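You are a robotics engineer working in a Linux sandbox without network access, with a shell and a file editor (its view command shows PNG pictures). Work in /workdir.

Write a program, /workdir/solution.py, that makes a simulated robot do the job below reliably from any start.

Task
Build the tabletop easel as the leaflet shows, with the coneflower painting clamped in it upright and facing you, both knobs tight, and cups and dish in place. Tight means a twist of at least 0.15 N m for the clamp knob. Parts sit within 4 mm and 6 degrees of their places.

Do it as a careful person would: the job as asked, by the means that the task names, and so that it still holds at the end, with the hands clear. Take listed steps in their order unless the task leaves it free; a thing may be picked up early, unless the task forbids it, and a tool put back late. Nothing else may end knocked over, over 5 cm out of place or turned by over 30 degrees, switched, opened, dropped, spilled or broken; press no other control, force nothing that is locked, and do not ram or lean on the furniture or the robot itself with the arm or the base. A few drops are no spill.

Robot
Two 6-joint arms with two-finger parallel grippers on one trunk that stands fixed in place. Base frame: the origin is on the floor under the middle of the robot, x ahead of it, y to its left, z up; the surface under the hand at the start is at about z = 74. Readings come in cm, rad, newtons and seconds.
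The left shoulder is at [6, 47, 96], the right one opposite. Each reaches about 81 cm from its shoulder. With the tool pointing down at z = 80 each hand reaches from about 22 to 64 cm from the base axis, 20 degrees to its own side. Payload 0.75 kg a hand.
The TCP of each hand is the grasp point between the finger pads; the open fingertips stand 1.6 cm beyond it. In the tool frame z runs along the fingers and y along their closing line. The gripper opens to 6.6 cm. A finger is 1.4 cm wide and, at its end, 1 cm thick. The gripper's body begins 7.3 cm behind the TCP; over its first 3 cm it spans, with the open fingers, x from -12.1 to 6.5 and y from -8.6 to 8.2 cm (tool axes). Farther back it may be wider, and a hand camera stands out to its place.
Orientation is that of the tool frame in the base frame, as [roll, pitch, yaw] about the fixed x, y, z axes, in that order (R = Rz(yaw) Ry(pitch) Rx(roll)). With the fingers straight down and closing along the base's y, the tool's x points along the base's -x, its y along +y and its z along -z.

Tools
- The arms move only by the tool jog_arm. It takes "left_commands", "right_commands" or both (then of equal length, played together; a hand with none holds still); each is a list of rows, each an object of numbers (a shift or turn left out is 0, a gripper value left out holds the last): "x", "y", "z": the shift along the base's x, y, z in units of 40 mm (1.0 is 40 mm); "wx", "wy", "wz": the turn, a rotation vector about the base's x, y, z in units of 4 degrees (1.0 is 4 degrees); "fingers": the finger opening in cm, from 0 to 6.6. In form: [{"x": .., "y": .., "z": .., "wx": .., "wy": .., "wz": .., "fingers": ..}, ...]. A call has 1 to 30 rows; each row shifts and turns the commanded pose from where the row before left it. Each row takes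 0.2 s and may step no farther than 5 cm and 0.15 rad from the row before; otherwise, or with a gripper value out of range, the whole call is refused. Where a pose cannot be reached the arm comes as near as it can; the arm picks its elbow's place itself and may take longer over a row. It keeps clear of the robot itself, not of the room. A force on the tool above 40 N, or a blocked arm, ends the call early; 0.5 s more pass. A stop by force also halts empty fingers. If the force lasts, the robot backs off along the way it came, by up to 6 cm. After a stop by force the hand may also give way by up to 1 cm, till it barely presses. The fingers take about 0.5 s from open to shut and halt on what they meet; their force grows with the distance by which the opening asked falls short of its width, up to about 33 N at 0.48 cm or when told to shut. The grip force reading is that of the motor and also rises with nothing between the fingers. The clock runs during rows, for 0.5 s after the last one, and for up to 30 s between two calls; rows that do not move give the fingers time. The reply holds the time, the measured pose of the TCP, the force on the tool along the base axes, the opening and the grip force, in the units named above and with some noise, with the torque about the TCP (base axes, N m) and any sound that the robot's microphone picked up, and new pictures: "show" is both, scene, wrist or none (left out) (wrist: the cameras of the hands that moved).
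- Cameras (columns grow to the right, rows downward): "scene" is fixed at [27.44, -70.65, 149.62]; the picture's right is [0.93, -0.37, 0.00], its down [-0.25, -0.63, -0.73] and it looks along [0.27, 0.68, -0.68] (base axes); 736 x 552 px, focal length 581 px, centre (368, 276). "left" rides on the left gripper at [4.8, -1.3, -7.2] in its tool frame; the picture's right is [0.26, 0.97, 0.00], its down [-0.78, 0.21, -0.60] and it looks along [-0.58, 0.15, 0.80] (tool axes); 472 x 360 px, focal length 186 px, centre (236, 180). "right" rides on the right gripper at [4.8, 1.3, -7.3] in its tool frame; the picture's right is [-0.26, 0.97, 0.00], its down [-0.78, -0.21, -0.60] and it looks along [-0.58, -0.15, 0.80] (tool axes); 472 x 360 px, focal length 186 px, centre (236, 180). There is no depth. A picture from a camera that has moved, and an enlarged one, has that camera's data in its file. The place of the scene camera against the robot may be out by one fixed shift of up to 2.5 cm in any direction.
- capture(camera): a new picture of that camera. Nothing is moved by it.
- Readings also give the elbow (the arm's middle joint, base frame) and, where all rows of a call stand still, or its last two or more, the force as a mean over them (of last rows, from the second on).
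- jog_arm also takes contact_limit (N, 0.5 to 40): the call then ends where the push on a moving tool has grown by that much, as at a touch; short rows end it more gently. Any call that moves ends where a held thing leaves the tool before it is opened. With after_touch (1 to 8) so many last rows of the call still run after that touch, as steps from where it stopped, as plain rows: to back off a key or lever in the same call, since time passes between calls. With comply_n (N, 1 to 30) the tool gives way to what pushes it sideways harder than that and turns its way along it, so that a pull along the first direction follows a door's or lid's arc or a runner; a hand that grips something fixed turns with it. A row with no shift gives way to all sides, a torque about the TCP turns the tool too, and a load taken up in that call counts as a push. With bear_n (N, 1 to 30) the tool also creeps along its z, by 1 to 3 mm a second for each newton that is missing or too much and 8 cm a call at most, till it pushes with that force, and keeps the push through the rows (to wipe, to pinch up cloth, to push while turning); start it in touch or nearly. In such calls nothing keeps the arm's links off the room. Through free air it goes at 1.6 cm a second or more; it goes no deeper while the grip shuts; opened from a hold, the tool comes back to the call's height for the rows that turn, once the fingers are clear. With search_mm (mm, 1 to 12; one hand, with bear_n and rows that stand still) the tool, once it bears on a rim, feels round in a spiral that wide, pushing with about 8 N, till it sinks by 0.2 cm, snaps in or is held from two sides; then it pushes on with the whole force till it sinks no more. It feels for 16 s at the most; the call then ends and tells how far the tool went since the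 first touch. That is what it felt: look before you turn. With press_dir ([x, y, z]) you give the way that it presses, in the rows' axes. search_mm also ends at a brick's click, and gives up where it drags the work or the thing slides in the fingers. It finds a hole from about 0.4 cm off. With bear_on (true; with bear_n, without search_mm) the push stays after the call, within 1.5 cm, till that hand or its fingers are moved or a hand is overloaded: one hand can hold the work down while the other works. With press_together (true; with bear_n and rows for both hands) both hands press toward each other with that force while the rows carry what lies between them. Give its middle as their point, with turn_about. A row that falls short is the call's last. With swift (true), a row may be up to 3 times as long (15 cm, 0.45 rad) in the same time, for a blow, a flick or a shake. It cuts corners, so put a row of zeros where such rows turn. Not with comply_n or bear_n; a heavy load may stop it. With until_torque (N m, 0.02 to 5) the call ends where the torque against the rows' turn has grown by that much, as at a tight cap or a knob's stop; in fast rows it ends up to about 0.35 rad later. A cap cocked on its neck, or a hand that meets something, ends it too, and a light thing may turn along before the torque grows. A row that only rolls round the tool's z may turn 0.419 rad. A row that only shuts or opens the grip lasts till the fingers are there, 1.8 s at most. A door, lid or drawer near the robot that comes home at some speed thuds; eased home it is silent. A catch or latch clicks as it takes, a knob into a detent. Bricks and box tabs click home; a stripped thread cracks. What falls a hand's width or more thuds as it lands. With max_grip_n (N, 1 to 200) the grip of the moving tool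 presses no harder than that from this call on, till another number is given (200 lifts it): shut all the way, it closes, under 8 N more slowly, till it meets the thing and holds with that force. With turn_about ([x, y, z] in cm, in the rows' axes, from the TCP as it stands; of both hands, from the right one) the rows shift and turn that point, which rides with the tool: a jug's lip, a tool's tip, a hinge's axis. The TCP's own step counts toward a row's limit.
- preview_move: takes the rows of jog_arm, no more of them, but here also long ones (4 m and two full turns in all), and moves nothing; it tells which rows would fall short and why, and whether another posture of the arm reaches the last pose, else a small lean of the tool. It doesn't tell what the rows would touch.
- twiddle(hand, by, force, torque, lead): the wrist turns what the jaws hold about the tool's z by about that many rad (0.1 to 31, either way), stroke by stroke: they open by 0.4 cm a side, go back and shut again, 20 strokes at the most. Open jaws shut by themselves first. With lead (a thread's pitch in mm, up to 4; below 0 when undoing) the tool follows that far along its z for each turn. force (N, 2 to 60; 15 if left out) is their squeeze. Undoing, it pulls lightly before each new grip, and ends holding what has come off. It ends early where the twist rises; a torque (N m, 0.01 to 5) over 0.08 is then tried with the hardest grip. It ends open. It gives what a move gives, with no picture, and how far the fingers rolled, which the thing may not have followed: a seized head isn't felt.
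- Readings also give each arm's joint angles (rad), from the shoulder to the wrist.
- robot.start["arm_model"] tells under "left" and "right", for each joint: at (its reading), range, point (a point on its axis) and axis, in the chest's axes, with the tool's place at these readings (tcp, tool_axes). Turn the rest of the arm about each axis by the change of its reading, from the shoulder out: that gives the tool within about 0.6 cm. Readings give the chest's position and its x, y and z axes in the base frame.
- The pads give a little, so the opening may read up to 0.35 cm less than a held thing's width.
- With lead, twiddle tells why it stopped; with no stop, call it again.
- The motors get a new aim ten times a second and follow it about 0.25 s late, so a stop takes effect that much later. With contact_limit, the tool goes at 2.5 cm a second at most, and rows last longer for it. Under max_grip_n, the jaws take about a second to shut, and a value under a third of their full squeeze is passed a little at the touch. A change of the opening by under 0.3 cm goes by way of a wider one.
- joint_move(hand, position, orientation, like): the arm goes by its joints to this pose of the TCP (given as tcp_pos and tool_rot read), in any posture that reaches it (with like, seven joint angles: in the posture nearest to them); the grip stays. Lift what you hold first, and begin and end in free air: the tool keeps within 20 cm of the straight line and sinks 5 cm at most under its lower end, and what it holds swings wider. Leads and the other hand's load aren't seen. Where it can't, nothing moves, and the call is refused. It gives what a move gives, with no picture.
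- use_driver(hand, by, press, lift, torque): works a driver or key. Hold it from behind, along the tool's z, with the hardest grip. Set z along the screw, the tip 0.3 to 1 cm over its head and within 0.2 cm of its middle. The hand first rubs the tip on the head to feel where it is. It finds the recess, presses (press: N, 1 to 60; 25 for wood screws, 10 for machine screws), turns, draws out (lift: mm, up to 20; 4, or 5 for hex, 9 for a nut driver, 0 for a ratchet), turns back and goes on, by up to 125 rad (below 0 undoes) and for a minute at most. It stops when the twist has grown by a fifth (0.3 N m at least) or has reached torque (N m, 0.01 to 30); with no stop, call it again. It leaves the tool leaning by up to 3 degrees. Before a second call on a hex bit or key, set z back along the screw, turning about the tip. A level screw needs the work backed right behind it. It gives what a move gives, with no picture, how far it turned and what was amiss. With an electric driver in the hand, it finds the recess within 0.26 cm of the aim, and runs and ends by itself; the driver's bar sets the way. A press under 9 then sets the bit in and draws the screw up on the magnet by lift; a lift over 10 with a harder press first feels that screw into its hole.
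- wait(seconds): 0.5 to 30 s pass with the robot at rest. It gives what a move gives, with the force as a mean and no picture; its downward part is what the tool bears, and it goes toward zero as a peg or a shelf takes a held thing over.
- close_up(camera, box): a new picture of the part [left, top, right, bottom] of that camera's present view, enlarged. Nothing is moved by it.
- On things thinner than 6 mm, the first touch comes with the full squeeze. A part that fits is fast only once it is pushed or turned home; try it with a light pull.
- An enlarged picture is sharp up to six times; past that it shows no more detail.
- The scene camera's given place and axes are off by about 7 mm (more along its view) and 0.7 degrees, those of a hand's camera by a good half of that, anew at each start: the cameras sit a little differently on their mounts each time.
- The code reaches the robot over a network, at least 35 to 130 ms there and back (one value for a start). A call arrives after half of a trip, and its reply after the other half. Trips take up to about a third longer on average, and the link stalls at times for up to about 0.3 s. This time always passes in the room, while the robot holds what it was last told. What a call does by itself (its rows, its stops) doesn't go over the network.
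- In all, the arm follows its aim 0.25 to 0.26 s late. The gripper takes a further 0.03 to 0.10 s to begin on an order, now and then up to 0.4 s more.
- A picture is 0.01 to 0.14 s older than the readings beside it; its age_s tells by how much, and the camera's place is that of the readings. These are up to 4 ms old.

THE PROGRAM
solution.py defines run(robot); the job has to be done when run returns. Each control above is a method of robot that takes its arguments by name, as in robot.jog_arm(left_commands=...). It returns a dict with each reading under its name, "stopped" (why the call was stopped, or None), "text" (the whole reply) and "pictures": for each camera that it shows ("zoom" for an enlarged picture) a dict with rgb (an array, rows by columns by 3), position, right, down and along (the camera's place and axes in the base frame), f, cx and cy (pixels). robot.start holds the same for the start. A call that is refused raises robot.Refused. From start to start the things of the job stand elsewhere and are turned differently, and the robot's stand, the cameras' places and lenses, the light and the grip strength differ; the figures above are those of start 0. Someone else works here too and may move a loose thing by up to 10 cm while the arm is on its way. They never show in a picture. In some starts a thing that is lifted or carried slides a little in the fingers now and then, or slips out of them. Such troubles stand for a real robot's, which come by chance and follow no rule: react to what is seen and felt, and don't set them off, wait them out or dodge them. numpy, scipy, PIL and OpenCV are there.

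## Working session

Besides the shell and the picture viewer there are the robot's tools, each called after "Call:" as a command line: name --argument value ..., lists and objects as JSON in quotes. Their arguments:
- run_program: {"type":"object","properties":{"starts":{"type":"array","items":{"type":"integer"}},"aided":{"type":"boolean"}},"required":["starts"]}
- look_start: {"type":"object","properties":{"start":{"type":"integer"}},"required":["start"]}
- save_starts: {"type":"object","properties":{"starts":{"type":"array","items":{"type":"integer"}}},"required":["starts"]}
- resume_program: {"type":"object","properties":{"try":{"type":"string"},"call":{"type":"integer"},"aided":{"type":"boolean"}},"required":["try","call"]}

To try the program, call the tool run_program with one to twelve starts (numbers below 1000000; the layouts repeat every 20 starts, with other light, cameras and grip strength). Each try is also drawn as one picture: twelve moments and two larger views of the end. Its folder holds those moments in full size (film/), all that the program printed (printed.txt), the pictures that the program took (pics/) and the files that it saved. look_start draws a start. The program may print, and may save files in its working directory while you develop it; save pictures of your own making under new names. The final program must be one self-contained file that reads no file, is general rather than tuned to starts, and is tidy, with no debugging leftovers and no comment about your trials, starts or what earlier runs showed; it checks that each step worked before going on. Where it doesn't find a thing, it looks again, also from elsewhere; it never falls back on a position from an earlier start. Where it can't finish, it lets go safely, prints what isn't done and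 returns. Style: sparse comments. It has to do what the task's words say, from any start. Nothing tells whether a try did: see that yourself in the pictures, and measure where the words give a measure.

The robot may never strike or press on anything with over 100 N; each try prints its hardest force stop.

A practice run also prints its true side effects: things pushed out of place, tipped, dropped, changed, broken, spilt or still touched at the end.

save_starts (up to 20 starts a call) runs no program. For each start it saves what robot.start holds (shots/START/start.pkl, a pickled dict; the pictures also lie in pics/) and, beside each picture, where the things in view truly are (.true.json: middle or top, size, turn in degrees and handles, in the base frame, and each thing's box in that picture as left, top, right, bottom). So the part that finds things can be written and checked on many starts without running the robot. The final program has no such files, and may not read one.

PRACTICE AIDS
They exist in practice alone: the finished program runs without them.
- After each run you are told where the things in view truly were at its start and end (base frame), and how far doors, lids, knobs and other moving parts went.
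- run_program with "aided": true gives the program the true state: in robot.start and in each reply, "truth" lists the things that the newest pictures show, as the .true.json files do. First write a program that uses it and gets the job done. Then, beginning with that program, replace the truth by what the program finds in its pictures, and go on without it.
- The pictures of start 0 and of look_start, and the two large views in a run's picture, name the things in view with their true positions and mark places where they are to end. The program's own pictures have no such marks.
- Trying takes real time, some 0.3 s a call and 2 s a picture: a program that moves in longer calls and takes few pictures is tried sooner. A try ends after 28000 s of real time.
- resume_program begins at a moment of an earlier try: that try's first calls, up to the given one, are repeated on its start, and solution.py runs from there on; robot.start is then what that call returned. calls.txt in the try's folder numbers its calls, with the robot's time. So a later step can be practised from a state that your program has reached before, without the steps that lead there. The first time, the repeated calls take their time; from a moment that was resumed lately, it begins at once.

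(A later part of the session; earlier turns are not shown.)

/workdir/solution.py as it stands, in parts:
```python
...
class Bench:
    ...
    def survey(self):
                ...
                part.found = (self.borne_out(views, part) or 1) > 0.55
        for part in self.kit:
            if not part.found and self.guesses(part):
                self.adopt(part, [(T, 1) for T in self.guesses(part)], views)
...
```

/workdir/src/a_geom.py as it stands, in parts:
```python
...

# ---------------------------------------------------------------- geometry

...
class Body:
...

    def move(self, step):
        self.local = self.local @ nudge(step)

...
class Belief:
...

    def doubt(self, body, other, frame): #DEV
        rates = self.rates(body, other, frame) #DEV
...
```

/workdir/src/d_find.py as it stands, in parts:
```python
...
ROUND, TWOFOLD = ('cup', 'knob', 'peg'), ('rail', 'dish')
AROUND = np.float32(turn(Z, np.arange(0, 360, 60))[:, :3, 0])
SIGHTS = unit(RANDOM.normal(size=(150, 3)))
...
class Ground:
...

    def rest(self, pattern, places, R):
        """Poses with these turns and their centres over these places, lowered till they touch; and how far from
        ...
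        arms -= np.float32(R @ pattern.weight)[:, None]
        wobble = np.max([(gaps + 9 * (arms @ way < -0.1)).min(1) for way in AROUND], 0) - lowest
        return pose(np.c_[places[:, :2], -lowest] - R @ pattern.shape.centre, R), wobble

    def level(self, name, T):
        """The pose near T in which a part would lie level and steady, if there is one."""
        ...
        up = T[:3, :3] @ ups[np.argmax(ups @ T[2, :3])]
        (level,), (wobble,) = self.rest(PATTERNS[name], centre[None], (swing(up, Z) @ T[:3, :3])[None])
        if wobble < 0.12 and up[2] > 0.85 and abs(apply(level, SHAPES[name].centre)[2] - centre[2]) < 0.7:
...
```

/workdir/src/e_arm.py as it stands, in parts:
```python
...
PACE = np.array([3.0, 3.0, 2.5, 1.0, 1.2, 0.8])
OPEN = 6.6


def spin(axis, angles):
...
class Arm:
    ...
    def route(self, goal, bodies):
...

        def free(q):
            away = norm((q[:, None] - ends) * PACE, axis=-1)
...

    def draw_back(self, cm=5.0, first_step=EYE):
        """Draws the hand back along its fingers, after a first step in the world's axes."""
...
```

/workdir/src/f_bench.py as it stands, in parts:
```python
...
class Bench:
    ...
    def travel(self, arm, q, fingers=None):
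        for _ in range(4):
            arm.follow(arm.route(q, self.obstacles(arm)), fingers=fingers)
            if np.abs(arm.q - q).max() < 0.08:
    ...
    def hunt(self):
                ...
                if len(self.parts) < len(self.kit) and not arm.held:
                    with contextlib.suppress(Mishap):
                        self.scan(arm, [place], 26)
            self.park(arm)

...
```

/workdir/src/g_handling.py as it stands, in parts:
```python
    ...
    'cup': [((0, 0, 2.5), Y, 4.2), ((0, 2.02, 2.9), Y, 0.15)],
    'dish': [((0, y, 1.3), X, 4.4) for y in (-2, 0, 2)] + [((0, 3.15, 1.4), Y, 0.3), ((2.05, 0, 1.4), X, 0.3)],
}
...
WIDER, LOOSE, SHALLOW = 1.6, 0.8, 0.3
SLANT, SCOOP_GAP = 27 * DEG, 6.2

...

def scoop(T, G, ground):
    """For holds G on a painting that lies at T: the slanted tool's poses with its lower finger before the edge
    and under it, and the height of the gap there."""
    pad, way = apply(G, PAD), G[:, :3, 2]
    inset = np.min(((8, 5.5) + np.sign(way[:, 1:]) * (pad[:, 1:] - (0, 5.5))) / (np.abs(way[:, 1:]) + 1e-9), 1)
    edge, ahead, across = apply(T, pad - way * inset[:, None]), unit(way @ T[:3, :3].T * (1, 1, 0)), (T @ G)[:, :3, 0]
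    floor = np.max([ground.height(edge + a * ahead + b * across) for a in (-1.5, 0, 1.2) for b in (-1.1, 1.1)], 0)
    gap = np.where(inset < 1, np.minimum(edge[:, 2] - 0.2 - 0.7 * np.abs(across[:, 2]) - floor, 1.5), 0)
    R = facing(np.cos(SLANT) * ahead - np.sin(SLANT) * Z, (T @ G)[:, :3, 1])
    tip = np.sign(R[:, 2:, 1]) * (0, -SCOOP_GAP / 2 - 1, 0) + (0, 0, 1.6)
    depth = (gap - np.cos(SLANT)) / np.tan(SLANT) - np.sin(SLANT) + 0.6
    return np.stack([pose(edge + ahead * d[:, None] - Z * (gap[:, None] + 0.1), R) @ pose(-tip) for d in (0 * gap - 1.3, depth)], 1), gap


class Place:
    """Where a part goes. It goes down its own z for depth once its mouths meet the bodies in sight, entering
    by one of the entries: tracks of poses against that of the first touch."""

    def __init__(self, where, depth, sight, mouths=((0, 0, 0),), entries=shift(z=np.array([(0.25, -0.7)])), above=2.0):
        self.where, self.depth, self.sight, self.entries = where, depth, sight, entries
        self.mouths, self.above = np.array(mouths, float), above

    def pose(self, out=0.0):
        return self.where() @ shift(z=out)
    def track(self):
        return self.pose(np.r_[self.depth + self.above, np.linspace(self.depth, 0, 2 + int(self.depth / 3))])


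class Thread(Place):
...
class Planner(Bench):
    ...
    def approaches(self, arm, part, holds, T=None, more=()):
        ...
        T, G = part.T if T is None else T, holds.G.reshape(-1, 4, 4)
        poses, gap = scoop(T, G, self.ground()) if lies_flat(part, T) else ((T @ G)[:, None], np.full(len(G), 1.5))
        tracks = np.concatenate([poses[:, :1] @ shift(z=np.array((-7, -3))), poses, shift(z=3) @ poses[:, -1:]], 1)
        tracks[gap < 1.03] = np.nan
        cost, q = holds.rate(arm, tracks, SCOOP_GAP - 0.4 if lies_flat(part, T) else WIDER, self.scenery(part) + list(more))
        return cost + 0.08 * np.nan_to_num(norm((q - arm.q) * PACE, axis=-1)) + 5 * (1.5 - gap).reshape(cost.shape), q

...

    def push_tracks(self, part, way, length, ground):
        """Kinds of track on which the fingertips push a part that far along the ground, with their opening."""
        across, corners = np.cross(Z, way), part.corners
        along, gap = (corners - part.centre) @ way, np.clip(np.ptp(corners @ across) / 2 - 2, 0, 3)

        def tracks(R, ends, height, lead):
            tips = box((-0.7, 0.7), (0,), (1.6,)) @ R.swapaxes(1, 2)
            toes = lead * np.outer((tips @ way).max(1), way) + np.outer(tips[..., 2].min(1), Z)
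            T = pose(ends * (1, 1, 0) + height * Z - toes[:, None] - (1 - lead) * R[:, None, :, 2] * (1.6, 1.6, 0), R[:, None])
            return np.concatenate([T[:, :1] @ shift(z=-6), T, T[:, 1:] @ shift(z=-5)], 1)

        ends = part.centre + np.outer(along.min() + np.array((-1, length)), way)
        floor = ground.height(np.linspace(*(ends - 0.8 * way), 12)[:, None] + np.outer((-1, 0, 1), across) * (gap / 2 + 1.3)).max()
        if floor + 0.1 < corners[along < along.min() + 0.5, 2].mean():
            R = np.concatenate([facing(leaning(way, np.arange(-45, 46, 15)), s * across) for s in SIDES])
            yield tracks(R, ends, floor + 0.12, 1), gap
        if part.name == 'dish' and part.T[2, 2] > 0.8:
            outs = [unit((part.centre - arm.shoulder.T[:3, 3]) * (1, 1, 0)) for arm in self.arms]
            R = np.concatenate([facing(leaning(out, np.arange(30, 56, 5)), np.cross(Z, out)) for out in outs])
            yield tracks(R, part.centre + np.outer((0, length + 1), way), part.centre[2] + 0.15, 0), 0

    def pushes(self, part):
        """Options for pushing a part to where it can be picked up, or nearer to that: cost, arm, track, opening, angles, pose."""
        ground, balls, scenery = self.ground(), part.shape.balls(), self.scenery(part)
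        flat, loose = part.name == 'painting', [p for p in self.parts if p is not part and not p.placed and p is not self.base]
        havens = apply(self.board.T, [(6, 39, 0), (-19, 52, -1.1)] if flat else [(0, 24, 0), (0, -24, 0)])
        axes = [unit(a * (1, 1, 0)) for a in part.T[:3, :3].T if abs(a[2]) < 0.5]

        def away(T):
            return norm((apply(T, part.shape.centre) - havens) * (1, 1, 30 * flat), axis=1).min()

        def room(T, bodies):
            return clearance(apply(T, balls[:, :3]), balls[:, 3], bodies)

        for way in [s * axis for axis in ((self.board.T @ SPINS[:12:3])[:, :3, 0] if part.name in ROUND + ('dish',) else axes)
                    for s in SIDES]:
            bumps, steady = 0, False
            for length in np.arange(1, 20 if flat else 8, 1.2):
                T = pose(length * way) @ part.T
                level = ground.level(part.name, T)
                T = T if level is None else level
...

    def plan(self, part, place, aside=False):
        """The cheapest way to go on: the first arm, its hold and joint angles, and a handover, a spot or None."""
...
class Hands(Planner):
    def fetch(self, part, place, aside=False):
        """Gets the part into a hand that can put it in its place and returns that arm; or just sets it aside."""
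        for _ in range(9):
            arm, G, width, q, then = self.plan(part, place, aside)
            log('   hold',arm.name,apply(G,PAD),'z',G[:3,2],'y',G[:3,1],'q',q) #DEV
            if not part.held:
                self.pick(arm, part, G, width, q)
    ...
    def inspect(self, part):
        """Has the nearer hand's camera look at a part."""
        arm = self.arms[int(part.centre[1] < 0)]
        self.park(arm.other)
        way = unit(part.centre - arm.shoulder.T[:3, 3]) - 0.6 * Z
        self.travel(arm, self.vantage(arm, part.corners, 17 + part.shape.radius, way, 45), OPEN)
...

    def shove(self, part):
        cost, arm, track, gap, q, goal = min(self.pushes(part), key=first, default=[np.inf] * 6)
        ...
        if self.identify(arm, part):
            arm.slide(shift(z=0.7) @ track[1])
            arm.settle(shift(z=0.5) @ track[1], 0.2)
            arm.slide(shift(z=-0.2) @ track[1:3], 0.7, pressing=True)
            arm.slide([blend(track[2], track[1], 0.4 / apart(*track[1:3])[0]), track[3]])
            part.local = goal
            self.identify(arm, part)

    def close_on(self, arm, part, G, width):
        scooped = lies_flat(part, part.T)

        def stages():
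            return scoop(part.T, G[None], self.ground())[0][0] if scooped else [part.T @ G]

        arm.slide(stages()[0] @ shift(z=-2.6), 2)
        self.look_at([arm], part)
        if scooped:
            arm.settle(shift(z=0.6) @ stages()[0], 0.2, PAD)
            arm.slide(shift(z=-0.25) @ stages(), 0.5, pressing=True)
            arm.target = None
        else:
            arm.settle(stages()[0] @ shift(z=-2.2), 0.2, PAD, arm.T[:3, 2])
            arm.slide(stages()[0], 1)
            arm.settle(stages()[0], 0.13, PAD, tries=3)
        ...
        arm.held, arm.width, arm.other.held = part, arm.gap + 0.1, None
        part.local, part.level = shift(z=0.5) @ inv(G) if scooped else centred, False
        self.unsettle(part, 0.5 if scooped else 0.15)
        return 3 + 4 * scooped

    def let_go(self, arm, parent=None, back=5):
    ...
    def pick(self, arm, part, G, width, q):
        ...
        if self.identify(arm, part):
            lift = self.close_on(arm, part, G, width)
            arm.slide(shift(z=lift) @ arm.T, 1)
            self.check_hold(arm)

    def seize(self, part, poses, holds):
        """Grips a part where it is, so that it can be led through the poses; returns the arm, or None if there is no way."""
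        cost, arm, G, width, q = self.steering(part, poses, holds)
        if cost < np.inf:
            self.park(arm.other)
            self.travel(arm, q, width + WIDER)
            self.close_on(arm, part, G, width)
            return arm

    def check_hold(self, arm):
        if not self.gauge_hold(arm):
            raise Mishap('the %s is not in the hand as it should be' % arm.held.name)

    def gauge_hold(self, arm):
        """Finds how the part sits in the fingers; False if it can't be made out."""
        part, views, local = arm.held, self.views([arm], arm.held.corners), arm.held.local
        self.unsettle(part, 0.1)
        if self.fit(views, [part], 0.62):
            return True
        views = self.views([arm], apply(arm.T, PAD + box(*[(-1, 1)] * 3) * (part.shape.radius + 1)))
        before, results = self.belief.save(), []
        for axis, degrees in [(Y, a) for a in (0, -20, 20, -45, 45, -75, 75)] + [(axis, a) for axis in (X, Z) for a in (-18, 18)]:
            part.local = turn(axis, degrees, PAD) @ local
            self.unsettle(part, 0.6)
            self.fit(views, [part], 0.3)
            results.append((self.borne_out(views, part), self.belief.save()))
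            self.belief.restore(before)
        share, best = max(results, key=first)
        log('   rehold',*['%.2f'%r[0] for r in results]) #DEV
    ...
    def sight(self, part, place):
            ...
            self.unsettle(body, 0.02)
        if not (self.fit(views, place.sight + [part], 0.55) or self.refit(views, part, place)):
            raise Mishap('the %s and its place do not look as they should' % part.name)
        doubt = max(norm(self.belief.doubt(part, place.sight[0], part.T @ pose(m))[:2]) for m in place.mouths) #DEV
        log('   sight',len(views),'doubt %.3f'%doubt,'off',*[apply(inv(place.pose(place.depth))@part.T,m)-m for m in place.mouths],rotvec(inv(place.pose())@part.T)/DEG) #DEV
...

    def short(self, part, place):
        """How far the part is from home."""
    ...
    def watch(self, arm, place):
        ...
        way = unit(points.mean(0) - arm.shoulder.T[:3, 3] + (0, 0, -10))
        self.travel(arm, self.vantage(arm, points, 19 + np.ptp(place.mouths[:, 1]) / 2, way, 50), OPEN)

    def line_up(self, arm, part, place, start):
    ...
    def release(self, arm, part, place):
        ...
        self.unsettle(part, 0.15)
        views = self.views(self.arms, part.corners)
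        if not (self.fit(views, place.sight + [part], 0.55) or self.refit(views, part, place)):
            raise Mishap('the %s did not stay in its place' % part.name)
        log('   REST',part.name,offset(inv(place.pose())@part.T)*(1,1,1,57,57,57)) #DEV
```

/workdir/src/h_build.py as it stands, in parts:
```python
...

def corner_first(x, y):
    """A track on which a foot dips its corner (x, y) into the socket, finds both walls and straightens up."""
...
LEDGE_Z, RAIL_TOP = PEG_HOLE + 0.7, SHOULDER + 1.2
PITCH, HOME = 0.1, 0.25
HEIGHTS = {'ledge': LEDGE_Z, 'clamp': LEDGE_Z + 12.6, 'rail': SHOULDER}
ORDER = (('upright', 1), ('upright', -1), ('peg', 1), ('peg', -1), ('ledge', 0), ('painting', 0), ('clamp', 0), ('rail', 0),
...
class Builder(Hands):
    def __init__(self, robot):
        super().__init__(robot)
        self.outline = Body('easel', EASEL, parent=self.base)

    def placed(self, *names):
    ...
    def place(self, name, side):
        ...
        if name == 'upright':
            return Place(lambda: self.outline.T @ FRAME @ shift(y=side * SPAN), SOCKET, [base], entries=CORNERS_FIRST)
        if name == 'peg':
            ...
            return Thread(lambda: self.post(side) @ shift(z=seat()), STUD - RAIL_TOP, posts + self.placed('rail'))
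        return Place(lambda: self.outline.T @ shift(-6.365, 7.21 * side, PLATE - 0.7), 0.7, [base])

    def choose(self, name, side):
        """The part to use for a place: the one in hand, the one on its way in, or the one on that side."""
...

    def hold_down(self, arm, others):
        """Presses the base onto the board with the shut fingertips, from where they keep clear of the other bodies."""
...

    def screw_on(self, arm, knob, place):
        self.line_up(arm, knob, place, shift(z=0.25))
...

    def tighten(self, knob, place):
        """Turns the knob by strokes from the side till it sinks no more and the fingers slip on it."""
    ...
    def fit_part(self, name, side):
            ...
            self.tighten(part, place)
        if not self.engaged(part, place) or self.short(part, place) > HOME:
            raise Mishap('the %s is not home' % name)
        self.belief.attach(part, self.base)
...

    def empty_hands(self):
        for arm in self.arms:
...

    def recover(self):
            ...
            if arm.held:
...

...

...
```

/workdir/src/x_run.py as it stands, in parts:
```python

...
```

```bash
cd /workdir && cat > e2.py <<'EOF'
from ed import *
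# ---- ground
sub('d',"AROUND = np.float32(turn(Z, np.arange(0, 360, 60))[:, :3, 0])","AROUND = np.float32(turn(Z, np.arange(0, 360, 15))[:, :3, 0])")
sub('d',"def rest(self, pattern, places, R):","def rest(self, pattern, places, R, ways=AROUND[::4], margin=-0.1):")
sub('d',"(arms @ way < -0.1)).min(1) for way in AROUND]","(arms @ way < margin)).min(1) for way in ways]")
sub('d',"def level(self, name, T):","def level(self, name, T, margin=-0.1):")
sub('d',"(swing(up, Z) @ T[:3, :3])[None])","(swing(up, Z) @ T[:3, :3])[None], AROUND, margin)")
# ---- bench
sub('f',"arm.follow(arm.route(q, self.obstacles(arm)), fingers=fingers)","arm.follow(arm.route(q, self.obstacles(arm)), fingers=None if arm.held else fingers)")
# ---- holds
sub('g',"[((0, 3.15, 1.4), Y, 0.3), ((2.05, 0, 1.4), X, 0.3)]","[((0, 3.15, 1.5), Y, 0.3), ((2.05, 0, 1.5), X, 0.3)]")
sub('g',"SLANT, SCOOP_GAP = 27 * DEG, 6.2","SCOOP_GAP, STEEP = 6.2, [42]")
cut('g','def scoop(','class Place','''def scoop(T, G, ground):
    """For holds G on a painting that lies at T: the slanted tool's poses with its lower finger before the edge
    and under it, and how far that finger then reaches under the painting."""
    pad, way = apply(G, PAD), G[:, :3, 2]
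    inset = np.min(((8, 5.5) + np.sign(way[:, 1:]) * (pad[:, 1:] - (0, 5.5))) / (np.abs(way[:, 1:]) + 1e-9), 1)
    edge, ahead, across = apply(T, pad - way * inset[:, None]), unit(way @ T[:3, :3].T * (1, 1, 0)), (T @ G)[:, :3, 0]
    floor = np.max([ground.height(edge + a * ahead + b * across) for a in (-1.5, 0, 1, 2) for b in (-1.1, 1.1)], 0)
    gap = np.minimum(edge[:, 2] - 0.2 - 0.7 * np.abs(across[:, 2]) - floor, 1.5)[:, None]
    slant = np.where(gap > 1.3, 27, STEEP[0]) * DEG
    R = facing(np.cos(slant) * ahead - np.sin(slant) * Z, (T @ G)[:, :3, 1])
    tip = np.sign(R[:, 2:, 1]) * (0, -SCOOP_GAP / 2 - 1, 0) + (0, 0, 1.6)
    under = (gap - np.cos(slant)) / np.sin(slant)
    poses = [pose(edge + ahead * (d - np.sin(slant)) - Z * (gap + 0.1), R) @ pose(-tip) for d in (-0.7, under * np.cos(slant) + 0.6)]
    fits = (inset < 1) & (gap[:, 0] > 1.03) & ((gap[:, 0] > 1.3) | (np.abs(way).max(1) > 0.95))
    return np.stack(poses, 1), np.where(fits, under[:, 0], 0)


def overlap(part):
    """How far the fingertips reach onto the painting that they hold."""
    return np.min((8, 5.5) - np.abs(apply(inv(part.local), 1.6 * Z)[1:] - (0, 5.5)))


''')
sub('g','''        poses, gap = scoop(T, G, self.ground()) if lies_flat(part, T) else ((T @ G)[:, None], np.full(len(G), 1.5))''','''        poses, under = scoop(T, G, self.ground()) if lies_flat(part, T) else ((T @ G)[:, None], np.full(len(G), 1.3))''')
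sub('g',"tracks[gap < 1.03] = np.nan","tracks[under == 0] = np.nan")
sub('g',"+ 5 * (1.5 - gap).reshape(cost.shape), q","+ 2.5 * (1.3 - under).reshape(cost.shape), q")
sub('g','''    def __init__(self, where, depth, sight, mouths=((0, 0, 0),), entries=shift(z=np.array([(0.25, -0.7)])), above=2.0):
        self.where, self.depth, self.sight, self.entries = where, depth, sight, entries
        self.mouths, self.above = np.array(mouths, float), above
''','''    last = 0.0

    def __init__(self, where, depth, sight, mouths=((0, 0, 0),), entries=shift(z=np.array([(0.25, -0.7)])), above=2.0):
        self.where, self.depth, self.sight, self.entries = where, depth, sight, entries
        self.mouths, self.above = np.array(mouths, float), above
''')
sub('g','''np.linspace(self.depth, 0, 2 + int(self.depth / 3))])

''','''np.linspace(self.depth, self.last, 2 + int(self.depth / 3))])


class Recess(Place):
    """A place into which a part sinks the last bit by its own weight."""

    last = 0.25

''')
# ---- pushing
cut('g','    def push_tracks','    def plan(','''    def push_tracks(self, part, way, length, ground):
        """Kinds of track on which the fingertips push a part that far along the ground, with their opening."""
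        across, corners = np.cross(Z, way), part.corners
        along, gap = (corners - part.centre) @ way, np.clip(np.ptp(corners @ across) / 2 - 2, 0, 3)

        def tracks(R, ends, height, lead):
            tips = box((-0.7, 0.7), (0,), (1.6,)) @ R.swapaxes(1, 2)
            toes = lead * np.outer((tips @ way).max(1), way) + np.outer(tips[..., 2].min(1), Z)
            T = pose(ends * (1, 1, 0) + height * Z - toes[:, None] - (1 - lead) * R[:, None, :, 2] * (1.6, 1.6, 0), R[:, None])
            return np.concatenate([T[:, :1] @ shift(z=-6), T, T[:, 1:] @ shift(z=-5)], 1)

        ends = part.centre + np.outer(along.min() + np.array((-1, length)), way)
        trail = np.linspace(ends[0] - 1.4 * way, ends[1] + 0.5 * way, 16)
        floor = ground.height(trail[:, None] + np.outer((-1.3, -0.2, 0.2, 1.3) + np.repeat((-gap, gap), 2) / 2, across))
        if np.ptp(floor, axis=0).max() < 0.1 and floor.max() + 0.1 < corners[along < along.min() + 0.5, 2].mean():
            R = np.concatenate([facing(leaning(way, np.arange(-45, 46, 15)), s * across) for s in SIDES])
            yield tracks(R, ends, floor.max() + 0.12, 1), gap
        if part.name == 'dish' and part.T[2, 2] > 0.8:
            outs = [unit((part.centre - arm.shoulder.T[:3, 3]) * (1, 1, 0)) for arm in self.arms]
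            R = np.concatenate([facing(leaning(out, np.arange(30, 56, 5)), np.cross(Z, out)) for out in outs])
            yield tracks(R, part.centre + np.outer((0, length + 1), way), part.centre[2] + 0.15, 0), 0

    def pushes(self, part):
        """Options for pushing a part to where it can be picked up, or nearer to that: cost, arm, track, opening, angles, pose."""
        ground, balls, scenery = self.ground(), part.shape.balls(), self.scenery(part)
        flat, loose = part.name == 'painting', [p for p in self.parts if p is not part and not p.placed and p is not self.base]
        havens = apply(self.board.T, [(6, 39, 0), (-19, 52, -1.1)] if flat else [(0, 24, 0), (0, -24, 0)])
        axes = [unit(a * (1, 1, 0)) for a in part.T[:3, :3].T if abs(a[2]) < 0.5]

        def away(T):
            return norm((apply(T, part.shape.centre) - havens) * (1, 1, 30 * flat), axis=1).min()

        def room(T, bodies):
            return clearance(apply(T, balls[:, :3]), balls[:, 3], bodies)

        for way in [s * axis for axis in ((self.board.T @ SPINS[:12:3])[:, :3, 0] if part.name in ROUND + ('dish',) else axes)
                    for s in SIDES]:
            bumps = 0
            for length in np.arange(1, 20 if flat else 8, 1.2):
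                T = pose(length * way) @ part.T
                level = ground.level(part.name, T)
                T = T if level is None else level
                if any(room(T, [body]) < min(least, room(part.T, [body]) - 0.1)
                       for body, least in ((self.rests, 0.3), (self.base, 0.3), (self.board, -0.1))):
                    break
                bumps += room(T, loose) < 0.2
                if flat and ground.level(part.name, T, 1.2) is None:
                    continue
                options = [(*arm.reach(tracks, gap, scenery, 0.05), arm, tracks, gap) for arm in self.arms
                           for tracks, gap in self.push_tracks(part, way, length, ground)]
                if any(np.isfinite(option[0]).any() for option in options):
                    worth = min(self.ease(part, T), 30 + away(T) if away(T) < away(part.T) - 1 else np.inf)
                    for cost, q, arm, tracks, gap in options:
                        cost += 2 * (1 + tracks[:, 0, 2, 2]) + worth + 0.15 * length + bumps + 3 * (level is None)
                        yield cost.min(), arm, tracks[cost.argmin()], gap, q[cost.argmin(), 0], T

''')
sub('e','''    def draw_back(self''','''    def skim(self, start, end):
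        """Slides the fingertips from start to end, bearing lightly on what is under them."""
        way, lag = unit((end - start)[:3, 3]), 0
        self.settle(shift(z=0.5) @ start, 0.2, PAD)
        if SKIM[0]: self.slide(shift(z=-0.15) @ start, 0.7, pressing=True); self.send([{}] * 3, **BEARING) #DEV
        else: self.slide(shift(z=-0.35) @ start, 0.7, pressing=True) #DEV
        log('   skim down',(self.T - start)[:3,3],self.force) #DEV
        for _ in range(3):
            self.slide(pose(lag * way - 0.15 * Z) @ end, 0.4, pressing=True, **(BEARING if SKIM[0] else {}))
            left = (end - self.T)[:3, 3] @ way
            log('   skim left %.2f'%left,(self.T - end)[:3,3],self.force) #DEV
            if left < 0.25:
                break
            lag += min(left, 0.8)
        self.target = None

    def draw_back(self''')
sub('e',"OPEN = 6.6\n","OPEN = 6.6\nBEARING, SKIM = {'bear_n': 1.5, 'press_dir': [0, 0, -1]}, [1]\n")
cut('g','''            arm.slide(shift(z=0.7) @ track[1])''','    def close_on','''            arm.slide(shift(z=0.7) @ track[1])
            arm.skim(*track[1:3])
            arm.draw_back(5, pose(0.4 * unit((track[1] - track[2])[:3, 3]) + 0.5 * Z))
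            part.local = goal
            self.identify(arm, part)
            self.survey()

''')
cut('g','    def close_on','        else:\n            arm.settle(stages()[0] @ shift(z=-2.2)','''    def close_on(self, arm, part, G, width):
        scooped = lies_flat(part, part.T)
        under = scoop(part.T, G[None], self.ground())[1][0] if scooped else None

        def stages():
            return scoop(part.T, G[None], self.ground())[0][0] if scooped else [part.T @ G]

        arm.slide(stages()[0] @ shift(z=-2.6), 2)
        self.look_at([arm], part)
        if scooped:
            arm.skim(*stages())
''')
sub('g',"shift(z=0.5) @ inv(G) if scooped else centred","shift(z=1.5 - under) @ inv(G) if scooped else centred")
sub('g',"        return 3 + 4 * scooped\n","")
cut('g','''            lift = self.close_on(arm, part, G, width)''','    def seize','''            self.close_on(arm, part, G, width)
            arm.slide(shift(z=max(3, BOARD_Z + 2 - part.corners[:, 2].min())) @ arm.T, 1)
            self.check_hold(arm)

    def deepen(self, arm, part):
        """Stands the painting on its far edge and slides the fingers farther onto it."""
        way, balls = inv(part.local)[:3, 2], part.shape.balls()
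        R = turn(Z, RANDOM.uniform(0, 360, 400))[:, :3, :3] @ swing(np.sign(way) * (np.abs(way) == np.abs(way).max()), -Z)
        places = apply(arm.T, PAD) + RANDOM.normal(size=(400, 3)) * (5, 5, 0)
        T, wobble = self.ground().rest(PATTERNS[part.name], places, R)
        room = clearance(apply(T, balls[:, :3]), balls[:, 3], [b for b in self.scenery(part) if b not in (self.board, self.table)])
        cost, q = arm.reach(shift(z=np.array((3, 0, -1.2))) @ (T @ inv(part.local))[:, None], 1, self.obstacles(arm), 1)
        cost += np.where((wobble < 0.1) & (room > 1.5), 0.3 * np.nan_to_num(norm((q[:, 0] - arm.q) * PACE, axis=1)), np.inf)
        if cost.min() < np.inf:
            self.travel(arm, q[cost.argmin(), 0])
            self.orient(self.snap(arm))
            self.check_hold(arm)
            T, lacking = T[cost.argmin()], 1.3 - overlap(part)
            arm.settle(shift(z=0.5) @ T @ inv(part.local), 0.25)
            self.carry(arm, shift(z=-0.7) @ T)
            standing = part.T
            arm.grip(0.9)
            self.carry(arm, shift(z=-lacking) @ T)
            arm.target = None
            arm.grip(0)
            part.local = shift(z=apply(inv(standing) @ arm.T, PAD) @ -way + apply(inv(part.local), PAD) @ way) @ part.local
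            self.unsettle(part, 0.3)
            arm.slide(shift(z=3) @ arm.T, 1)
            self.check_hold(arm)
            log('   deepened to %.2f'%overlap(part),arm.gap) #DEV

''')
sub('g','''        for _ in range(9):
            arm, G, width, q, then''','''        for _ in range(9):
            if part.held and part.name == 'painting' and overlap(part) < 0.6:
                self.deepen(self.holder(part), part)
            arm, G, width, q, then''')
sub('g','''        arm = self.arms[int(part.centre[1] < 0)]
        self.park(arm.other)
''','''        arm = min(self.arms, key=lambda arm: (arm.held is not None, -arm.side * part.centre[1]))
        self.park(arm.other)
''')
sub('g','''        self.travel(arm, self.vantage(arm, points, 19 + np.ptp(place.mouths[:, 1]) / 2, way, 50), OPEN)
''','''        with contextlib.suppress(Mishap):
            self.travel(arm, self.vantage(arm, points, 19 + np.ptp(place.mouths[:, 1]) / 2, way, 50), OPEN)
''')
EOF
python e2.py && grep -n "def survey" -A22 src/f_bench.py
```

```text
213:    def survey(self):
214-        """Checks that the loose parts lie where they were thought to, and finds those that don't."""
215-        for arm in self.arms:
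216-            self.park(arm)
217-        views = self.tiles()
218-        for view in views:
219-            self.orient(view)
220-        for part in self.parts:
221-            if part.parent is None and not part.placed:
222-                self.unsettle(part, 0.1)
223-                self.fit(views, [part], 0.55)
224-                part.found = not self.belied(views, part, 0.55)
225-        self.seek([p for p in self.kit if not p.found], views)
226-
227-    def hunt(self):
228-        """Looks for the missing parts again, from new places."""
229-        self.survey()
230-        for arm in self.arms:
231-            for place in RANDOM.permutation(box((-10, 2, 15), (3, 24, 44), (0,)))[:, :2]:
232-                if len(self.parts) < len(self.kit) and not arm.held:
233-                    with contextlib.suppress(Mishap):
234-                        self.scan(arm, [place], 26)
235-            self.park(arm)
```

```bash
cd /workdir && cat > e3.py <<'EOF'
from ed import *
sub('g','''            standing = part.T
''','')
sub('g','''            part.local = shift(z=apply(inv(standing) @ arm.T, PAD) @ -way + apply(inv(part.local), PAD) @ way) @ part.local
''','''            part.local = inv(arm.T) @ shift(z=(T - part.T)[2, 3]) @ part.T
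''')
sub('g','''            self.identify(arm, part)
            self.survey()
''','''            self.identify(arm, part)
            self.take_stock()
''')
sub('g','''    def shove(self''','''    def take_stock(self, lost=()):
        """Surveys the table, and looks from close by for parts that are no longer found."""
        known = self.parts + list(lost)
        self.survey()
        for part in known:
            if not part.found:
                with contextlib.suppress(Mishap):
                    self.inspect(part)

    def gauge_easel(self):
        """Measures anew where the easel stands, for it slides easily; False if it can't be made out."""
        standing = [p for p in self.parts if p.placed]
        points = np.vstack([p.corners for p in standing])
        views = [self.snap(None, points)] + [self.snap(arm) for arm in self.arms if self.shows(arm, points, standing) > 0.3]
        before, results = self.belief.save(), []
        for cm in (0.15, 0.8, 3):
            self.unsettle(self.base, cm)
            share = fit(self.belief, views, [self.rests] + standing[::-1], self.blockers(), 0)[0]
            results.append((share - 0.02 * cm, self.belief.save()))
            self.belief.restore(before)
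            if share > 0.72:
                break
        share, best = max(results, key=first)
        if share > 0.5:
            self.belief.restore(best)
        log('   EASEL',*['%.2f'%r[0] for r in results],(inv(self.board.T)@self.base.T)[:2,3],'%.1f'%heading(inv(self.board.T)@self.base.T)) #DEV
        return share > 0.5

    def shove(self''')
cut('g','''        if not (self.fit(views, place.sight + [part], 0.55) or self.refit(views, part, place)):
            raise Mishap('the %s and its''','''        doubt = max''','''        if not self.match_up(views, part, place):
            raise Mishap('the %s and its place do not look as they should' % part.name)
''')
cut('g','        doubt = max','    def short(','''        log('   sight',len(views),'off',*[apply(inv(place.pose(place.depth))@part.T,m)-m for m in place.mouths],rotvec(inv(place.pose())@part.T)/DEG) #DEV

    def match_up(self, views, part, place):
        """Fits a part and its place to the views, if need be allowing for them having shifted."""
        before = self.belief.save()
        if self.fit(views, place.sight + [part], 0.55):
            match = np.concatenate([matches(views, body, self.blockers()) for body in place.sight])
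            if len(match) < 60 or match.mean() > 0.58:
                return True
            log('   place share %.2f'%match.mean(),len(match)) #DEV
        self.belief.restore(before)
        self.gauge_easel()
        if part.held:
            self.check_hold(self.holder(part))
        for body in {part, *place.sight}:
            self.unsettle(body, 0.25)
        return self.fit(views, place.sight + [part], 0.5)

''')
sub('g','''        views = self.views(self.arms, part.corners)
        if not (self.fit(views, place.sight + [part], 0.55) or self.refit(views, part, place)):
''','''        if not self.match_up(self.views(self.arms, part.corners), part, place):
''')
cut('a','    def doubt','    def move(self, step):\n        for body, slot','')

# ---- build
cut('h','def corner_first','LEDGE_Z','''def corners_first(x, y, lean, inward, last):
    """Tracks on which a foot dips one of its corners into the socket, finds both walls and straightens up."""
    steps = ((-inward, 0.2, 1), (-inward, -0.3, 1), (0.15, -0.4, 1), (0.2, -0.45, 0.65), (0.2, -0.5, 0.3), (0.15, -0.6, 0.05), (0, -last, 0))
    return np.array([[pose(across * way + down * Z) @ turn(np.cross(Z, way), share * lean, way * (x, y, 0))
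                      for across, down, share in steps] for way in box(SIDES, SIDES, (0,))])


''')
sub('h',"entries=CORNERS_FIRST)","entries=corners_first(0.69, 0.99, 20, 0.2, 1.2))")
sub('h','''        return Place(lambda: self.outline.T @ shift(-6.365, 7.21 * side, PLATE - 0.7), 0.7, [base])
''','''        entries = corners_first(2.1, 3.2, 12, 0.3, 0.9) if name == 'dish' else shift(z=np.array([(0.25, -0.8)]))
        return Recess(lambda: self.outline.T @ shift(-6.365, 7.21 * side, PLATE - 0.7), 0.7, [base], entries=entries)
''')
cut('h','    def choose','    def free','''    def choose(self, name, place):
        """The part to use for a place: the one in hand, the one on its way in, or the nearest."""
        for attempt in range(3):
            if attempt:
                self.hunt()
            parts = [p for p in self.parts if p.name == name and not p.placed]
            if parts:
                return min(parts, key=lambda p: (not p.held, not self.engaged(p, place), abs(p.centre[1] - place.pose()[1, 3])))
        raise Stuck('no %s was found' % name)

    def site_base(self):
        """Turns the base on the board till it faces the robot; once it bears parts, only if it is far off."""
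        if self.base.placed and not self.gauge_easel():
            self.base.placed = False
            self.take_stock()
        for _ in range(6):
            if not self.base.found:
                self.hunt()
                continue
            goal, slack = self.board.T @ shift(-5.65, 0, 0), 3 if self.placed('upright') else 1
            degrees = heading(inv(goal) @ self.base.T)
            self.base.placed = self.base.level = abs(degrees) < 4 * slack and apart(goal, self.base.T)[0] < 2 + slack
            if self.base.placed:
                return
            log('SITE',*apart(goal,self.base.T)) #DEV
            self.empty_hands()
            turns = goal @ shift(y=-0.7 * (abs(degrees) > 15)) @ turn(Z, np.linspace(degrees, 0, 2 + int(abs(degrees) / 15)))
            poses = np.concatenate([[self.base.T], turns, [goal]])
            for count in range(len(poses), 2, -2):
                arm = self.seize(self.base, poses[:count], all_holds('base'))
                if arm:
                    break
            else:
                self.base.placed = self.base.level = abs(degrees) < 25
                if self.base.placed:
                    return
                break
            self.carry(arm, shift(z=0.15) @ poses[1:count], 1)
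            arm.target = None
            arm.settle(poses[count - 1] @ inv(self.base.local), 0.2, tries=2)
            self.let_go(arm)
            self.unsettle(self.base, 0.5)
            self.identify(arm, self.base)
            self.take_stock()
        raise Mishap('the base cannot be made to face the robot')

''')
cut('h','    def hold_down','    def screw_on','''    def touches(self, arm, points, way, scatter, bodies):
        """Poses in which the shut fingertips stand at one of the points, pointing about that way; their costs and joint angles."""
        ways = unit(RANDOM.normal(size=(900, 3)) * scatter + way)
        R = rot(ways * RANDOM.uniform(-np.pi, np.pi, (900, 1))) @ swing(Z, ways)
        lead = (box((-0.7, 0.7), (-1, 1), (0,)) @ R.swapaxes(1, 2) @ way).max(1)
        T = pose(RANDOM.choice(points, 900) - 1.6 * ways - np.outer(lead, way), R)
        cost, q = arm.reach(T[:, None] @ shift(z=np.array((-6, -3, 0))), 0, bodies, 0.1)
        return T, cost + 0.4 * (1 - ways @ way) / scatter ** 2, np.nan_to_num(q)

    def hold_down(self, arm, others):
        """Presses the base onto the board with the shut fingertips, from where they keep clear of the other bodies."""
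        points = apply(self.base.T, box((-6.365,), (-7.21, 0, 7.21), (PLATE + 0.4,)))
        T, cost, q = self.touches(arm, points, -Z, 0.45, self.scenery(None) + others)
        cost += 8 / np.maximum(arm.room(q[:, -1], 0, others), 0.1)
        if cost.min() == np.inf:
            raise Mishap('there is no way to hold the easel down')
        T = T[cost.argmin()]
        self.travel(arm, q[cost.argmin(), 0], 0)
        arm.slide(T)
        arm.settle(T, 0.25, tries=2)
        arm.slide(shift(z=-1.9) @ T, 0.7, pressing=True)
        log('   holding down',arm.name,T[:3,2],arm.T[2,3]-T[2,3],arm.force) #DEV

    def poke(self, peg, place):
        """Pushes a peg home with the shut fingertips."""
        way, before, out = -place.pose()[:3, 2], place.pose(), self.short(peg, place)
        points = apply(place.pose(out + 1.5 + 0.5), box((-0.4, -0.55, -0.7), (0,), (0,)))
        T, cost, q, arm = min([(*self.touches(arm, points, way, 0.2, self.scenery(peg)), arm) for arm in self.arms],
                              key=lambda option: option[1].min())
        if cost.min() == np.inf:
            raise Mishap('the peg cannot be pushed in')
        self.park(arm.other)
        self.travel(arm, q[cost.argmin(), 0], 3)
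        self.sight(peg, place)
        T = place.pose() @ inv(before) @ T[cost.argmin()]
        arm.slide(T @ shift(z=-2), fingers=0)
        arm.slide(T)
        arm.settle(T, 0.15, PAD, tries=3)
        arm.slide(pose(way * (out + 1)) @ T, 0.5, pressing=True)
        log('   POKE',arm.name,'out %.2f'%out,'went %.2f'%((arm.T-T)[:3,3]@way),between(T[:3,2],way),arm.force) #DEV
        arm.draw_back()

    def trace(self, part, place, views):
        """Finds how far along its way into the place a part is; False if it isn't there."""
        before, results = self.belief.save(), []
        for out in np.arange(0, place.depth + 0.1, 0.4 + place.depth / 12):
            part.local, part.parent, part.found, part.level = inv(self.base.T) @ place.pose(out), self.base, True, False
            self.belief.forget(part, spread((0.07, 0.07, 0.25), 2.5))
            self.fit(views, place.sight + [part], 0.3)
            match = matches(views, part, self.blockers())
            log('    trace',part.name,'%.2f'%out,len(match),'%.2f'%(np.sum(match)/(len(match)+1e-9)),'%.2f'%self.short(part,place)) #DEV
            if len(match) > 20 and match.mean() > 0.52 and self.engaged(part, place):
                results.append((np.sum(match - 0.45), self.belief.save()))
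            self.belief.restore(before)
        if results:
            self.belief.restore(max(results, key=first)[1])
        return bool(results)

    def review(self, part, place):
        """Looks from close by at a place in the easel; True if the part is in it or on its way in."""
        points = np.vstack([apply(place.pose(out), part.shape.corners) for out in (0, place.depth)])
        arms = sorted(self.arms, key=lambda arm: (arm.held is not None, -arm.side * apply(inv(self.base.T), points)[:, 1].mean()))
        for arm in arms:
            if not arm.held:
                self.park(arm.other)
                head = points[(points - points.mean(0)) @ place.pose()[:3, 2] >= 0]
                way = unit(points.mean(0) - arm.shoulder.T[:3, 3])
                self.travel(arm, self.vantage(arm, head, 15 + part.shape.radius + place.depth / 2, way, 45), OPEN)
                self.gauge_easel()
                if self.trace(part, place, self.views([arm], points + RANDOM.normal(size=points.shape) * 0.3)):
                    log('   REVIEW',part.name,offset(inv(place.pose())@part.T)*(1,1,1,57,57,57)) #DEV
                    return True
        return False

    def secure(self, peg, place):
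        """Sees to it that a peg is all the way in; False if it can't be made out."""
        for _ in range(4):
            if not self.review(peg, place):
                return False
            if self.short(peg, place) < SNUG:
                break
            self.poke(peg, place)
        return self.short(peg, place) < HOME

''')
cut('h','    def tighten','    def empty_hands','''    def stroking(self, knob, place):
        """The arm, joint angles and track in the knob's frame with which the knob is best turned from the side."""
        holds, out = all_holds('knob'), self.short(knob, place)
        holds = holds.only((holds.width > 2) & (holds.G[:, 0, 2, 2] < -0.4))
        options = [(*self.steering(knob, place.pose(out) @ turn(Z, np.linspace(0, -d, 2 + d // 20)), holds), d)
                   for d in (150, 120, 90, 60, 45)]
        cost, arm, G, width, q, degrees = min(options, key=lambda option: option[0] + 400 / option[-1])
        if cost == np.inf:
            raise Mishap('the knob cannot be turned')
        log('   strokes',arm.name,degrees,G[:3,2]) #DEV
        self.park(arm.other)
        self.travel(arm, q, width + WIDER)
        return arm, turn(Z, np.linspace(0, -degrees, 13)) @ G, degrees / 360

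    def stroke(self, arm, track, knob, gripping):
        """Turns the hand along the track and back; returns the twist that it felt at the far end."""
        gap = arm.gap
        arm.slide(track[0])
        arm.settle(track[0], 0.18, PAD, tries=2)
        if gripping:
            arm.grip(0)
        arm.slide(pose(-0.2 * knob.T[:3, 2]) @ track[1:], 3, pressing=True)
        twist, arm.target = arm.twist(knob.T), None
        log('   STROKE',gripping,offset(inv(track[-1])@arm.T)[:3],arm.force,'raw %.2f'%(arm.torque@knob.T[:3,2]),'gap %.2f'%arm.gap,'twist %.2f'%twist) #DEV
        if gripping:
            arm.grip(gap)
        arm.slide(track[::-1] @ shift(z=-1), 3.5)
        return twist

    def turn_down(self, knob, place):
        """Turns the knob by a few turns at most, the other hand holding the easel down; True once it is tight."""
        arm, track, share = self.stroking(knob, place)
        swept = arm.line(place.pose(self.short(knob, place)) @ track)[::8]
        self.hold_down(arm.other, [body for q in swept for body in arm.bodies_at(q)])
        idle, hard, heights = None, 0, []
        while hard < 3 and len(heights) < (6 if heights and heights[-1] < 0.16 else 3):
            for body in [knob, self.base] + self.placed('upright', 'rail'):
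                self.unsettle(body, 0.08)
            self.sight(knob, place)
            heights.append(self.short(knob, place))
            log('   HEIGHT %.3f'%heights[-1],'easel',(inv(self.board.T)@self.base.T)[:2,3],'%.1f'%heading(self.base.T),[(t['yaw'],t['centre'][2]) for t in self.robot.truth or () if t['name']=='clamp knob' and norm(t['centre']-knob.centre)<6]) #DEV
            T = pose(knob.T[:3, 3] - PITCH / 2 * knob.T[:3, 2], place.pose()[:3, :3]) @ track
            if idle is None and heights[-1] < 0.2:
                idle = max(self.stroke(arm, T, knob, False) for _ in range(2))
            for _ in range(int(np.ceil(1 / share))):
                if hard < 3:
                    twist = self.stroke(arm, T, knob, True)
                    hard += idle is not None and twist > idle + TIGHT
        arm.draw_back()
        arm.other.draw_back(5, shift(z=1.5))
        return hard >= 3

    def tighten(self, knob, place):
        """Screws the knob tight, pushing the pegs back in whenever the rocking has made them creep."""
        for _ in range(4):
            tight = self.turn_down(knob, place)
            for peg in self.placed('peg'):
                self.secure(peg, self.place('peg', peg.side))
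            self.site_base()
            if tight:
                return
        raise Mishap('the knob does not get tight')

    def insert(self, part, place):
        """Fetches a part and puts it in its place, or a knob on its stud."""
        self.free(part)
        arm = self.fetch(part, place)
        self.bring(arm, part, place)
        self.check_hold(arm)
        self.watch(arm.other, place)
        self.sight(part, place)
        (self.screw_on if part.name == 'knob' else self.put_in)(arm, part, place)
        return arm

    def fit_part(self, name, side):
        self.site_base()
        place = self.place(name, side)
        part, arm = self.choose(name, place), None
        log('STEP',name,side) #DEV
        try:
            if part.held or not self.engaged(part, place):
                arm = self.insert(part, place)
            elif name not in ('knob', 'peg') and self.short(part, place) > HOME:
                self.square(part, place.pose())
                arm = self.seize(part, place.pose(np.linspace(self.short(part, place), place.last, 5)), all_holds(name))
                if arm and place.last:
                    self.carry(arm, place.pose(place.depth + 0.7))
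                    self.put_in(arm, part, place)
            if arm and type(place) is Place:
                self.press_home(arm, part, place)
                self.carry(arm, place.pose(-0.1))
        except Mishap:
            if part.held and self.engaged(part, place, 1):
                arm = self.holder(part)
                arm.draw_back(0, pose(place.pose()[:3, 2] * (place.depth + 1.5 - self.short(part, place))))
            raise
        if arm:
            self.release(arm, part, place)
        if name == 'knob' and self.engaged(part, place):
            self.tighten(part, place)
        if name == 'peg' and self.short(part, place) > SNUG:
            self.secure(part, place)
        if not self.engaged(part, place) or self.short(part, place) > HOME:
            raise Mishap('the %s is not home' % name)
        self.belief.attach(part, self.base)
        part.placed, part.side = True, side
        checkpoint('in_%s%d'%(part.name,self.kit.index(part))) #DEV

    def check_easel(self):
        """Looks at the parts that were put in. Those that are no longer home count as not placed if they can be
        put in anew; the names of the others are returned."""
        parts, doubtful = [self.occupant(*step) for step in ORDER if self.occupant(*step)], []
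        if not parts or not self.base.placed:
            return doubtful
        points = np.vstack([p.corners for p in parts])
        for arm in self.arms:
            way = unit(points.mean(0) - arm.shoulder.T[:3, 3] * (1, 0.4, 1))
            self.travel(arm, self.vantage(arm, points, 26, way), OPEN)
        self.gauge_easel()
        for part in parts:
            views, place = self.views(self.arms, part.corners), self.place(part.name, part.side)
            self.unsettle(part, 0.1)
            self.fit(views, place.sight + [part], 0.55)
            log('   CHECK',part.name,'%.2f'%self.borne_out(views,part),offset(inv(place.pose())@part.T)*(1,1,1,57,57,57)) #DEV
            if self.belied(views, part, 0.45) or not self.home(part, place):
                doubtful.append(part)
        amiss = []
        for part in doubtful:
            place = self.place(part.name, part.side)
            if not ((self.secure if part.name == 'peg' else self.review)(part, place) and self.home(part, place)):
                part.placed = part.name not in ('dish', 'cup', parts[-1].name)
                amiss += [part.name] * part.placed
        return amiss

    def home(self, part, place):
        return self.engaged(part, place) and self.short(part, place) < HOME

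''')
sub('h','''        if not self.engaged(part, place) or self.short(part, place) > HOME:
            raise Mishap('the %s is not home' % name)''','''        if not self.home(part, place):
            raise Mishap('the %s is not home' % name)''')
cut('h','    def recover','    def withdraw','''    def recover(self):
        """Finds out how things stand after a mishap."""
        lost = []
        for arm in self.arms:
            arm.target = None
            if arm.held is self.base:
                self.let_go(arm)
            if arm.held:
                arm.grip(0)
                if arm.gap < 0.6 * (arm.width - 0.1) - 0.05:
                    lost.append(arm.held)
                    self.belief.attach(arm.held, self.base)
                    arm.held.found, arm.held = False, None
            if not arm.held:
                arm.grip(arm.gap + 1)
        for part in self.kit:
            if part.parent is self.base and not part.placed:
                places = [self.place(*step) for step in self.steps_left() if step[0] == part.name and self.base.placed]
                if not (places and norm(part.centre - places[0].pose()[:3, 3]) < 25 and self.review(part, places[0])):
                    self.belief.attach(part, None)
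                    part.local, part.found = shift(z=min(BOARD_Z + 3 - part.centre[2], 0)) @ part.T, False
                    lost.append(part)
        self.take_stock(lost)

    def steps_left(self):
        return [step for step in ORDER if not self.occupant(*step)]

    def persist(self, action, *arguments):
        """Does something, and after a mishap finds out how things stand and tries again."""
        for attempt in range(10):
            try:
                if attempt:
                    self.recover()
                return action(*arguments)
            except (Mishap, self.robot.Refused) as trouble:
                log('MISHAP',str(trouble)[:200]) #DEV
                reason = str(trouble)
            if self.arms[0].time > PATIENCE:
                break
            self.setbacks += 1
        raise Stuck(reason)

    def next_step(self):
        if self.setbacks % 3 == 2:
            self.empty_hands()
            self.check_easel()
            self.setbacks += 1
            self.recover()
        self.fit_part(*self.steps_left()[0])
        self.setbacks = 0

    def build(self):
        """Takes the steps in their order; returns the names of the parts that don't look right in the end."""
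        self.persist(self.get_bearings)
        checkpoint('seen') #DEV
        with contextlib.suppress(Stuck):
            self.persist(self.make_room)
        for _ in range(4):
            self.setbacks = 0
            while self.steps_left():
                self.persist(self.next_step)
            self.persist(self.site_base)
            amiss = self.persist(self.check_easel)
            if not self.steps_left():
                return amiss
            self.persist(self.recover)
        raise Stuck('parts keep coming out of their places')

''')
sub('h',"        self.outline = Body('easel', EASEL, parent=self.base)\n","        self.outline, self.setbacks = Body('easel', EASEL, parent=self.base), 0\n")
sub('h',"PITCH, HOME = 0.1, 0.25\n","PITCH, SNUG, HOME = 0.1, 0.17, 0.27\nTIGHT, PATIENCE = 0.16, 9000\n")
sub('h','''        lost = []
        for arm in self.arms:
            arm.target = None''','''        for arm in self.arms:
            arm.target = None''')
sub('h','''                    lost.append(arm.held)
''','')
sub('h','''        for part in self.kit:
            if part.parent is self.base and not part.placed:''','''        lost = []
        for part in self.kit:
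            if part.parent is self.base and not part.placed:''')
sub('a','''# ---------------------------------------------------------------- geometry''','''class Stuck(Exception):
    """The job cannot be finished."""


# ---------------------------------------------------------------- geometry''')
open('/workdir/src/x_run.py','w').write('''

def run(robot):
    builder = Builder(robot)
    try:
        amiss = builder.build()
    except Stuck as trouble:
        print('Stopped because %s. Not done:' % trouble, ', '.join(step[0] for step in builder.steps_left()) or 'the last check')
    else:
        print('All parts were put in, but these do not look right: ' + ', '.join(amiss) if amiss else 'The easel is built.')
    builder.withdraw()
''')
EOF
python e3.py && ./build.sh && sed -i 's/p=b.choose(name,side); pl=b.place(name,side)/pl=b.place(name,side); p=b.choose(name,pl)/; s/lambda p:0$/lambda p:0; b.gauge_easel=lambda:True; b.deepen=lambda a,p:0/' t20.py && time python t20.py 023_start1 023_start14 023_start19
```

```text
== 023_start1 [49.8 -5.7] []
r_dis   upr:l  upr:l>r  peg:l  peg:r  led:r>l  pai:[push painting 16 [-2.  8.]]l>r  cla:r>l  rai:r>l  kno:l>r>l  kno:r  dis:r  cup:l  cup:l 96s
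== 023_start14 [47.   0.3] []
l_kno   upr:l  upr:l  peg:r  peg:l  led:r>l  pai:[push painting 8 [ 0. -3.]]l>r  cla:r  rai:r  kno:l_kno l  kno:l>r  dis:r_dis r  cup:l  cup:l 59s
== 023_start19 [47.   8.7] []
l_cup r_kno   upr:l  upr:l  peg:l  peg:r  led:r>l  pai:
  FAIL painting 0 [49.4 55.6 74.7] up [-0.99  0.01 -0.1 ] left pick 0 goal 55 right pick 0 goal 34 no push for painting
  cla:r  rai:r>l  kno:r_kno r>l  kno:r>l>r  dis:r_dis r  cup:l  cup:l 151s
real	5m8.817s
user	4m54.158s
sys	0m14.099s
```

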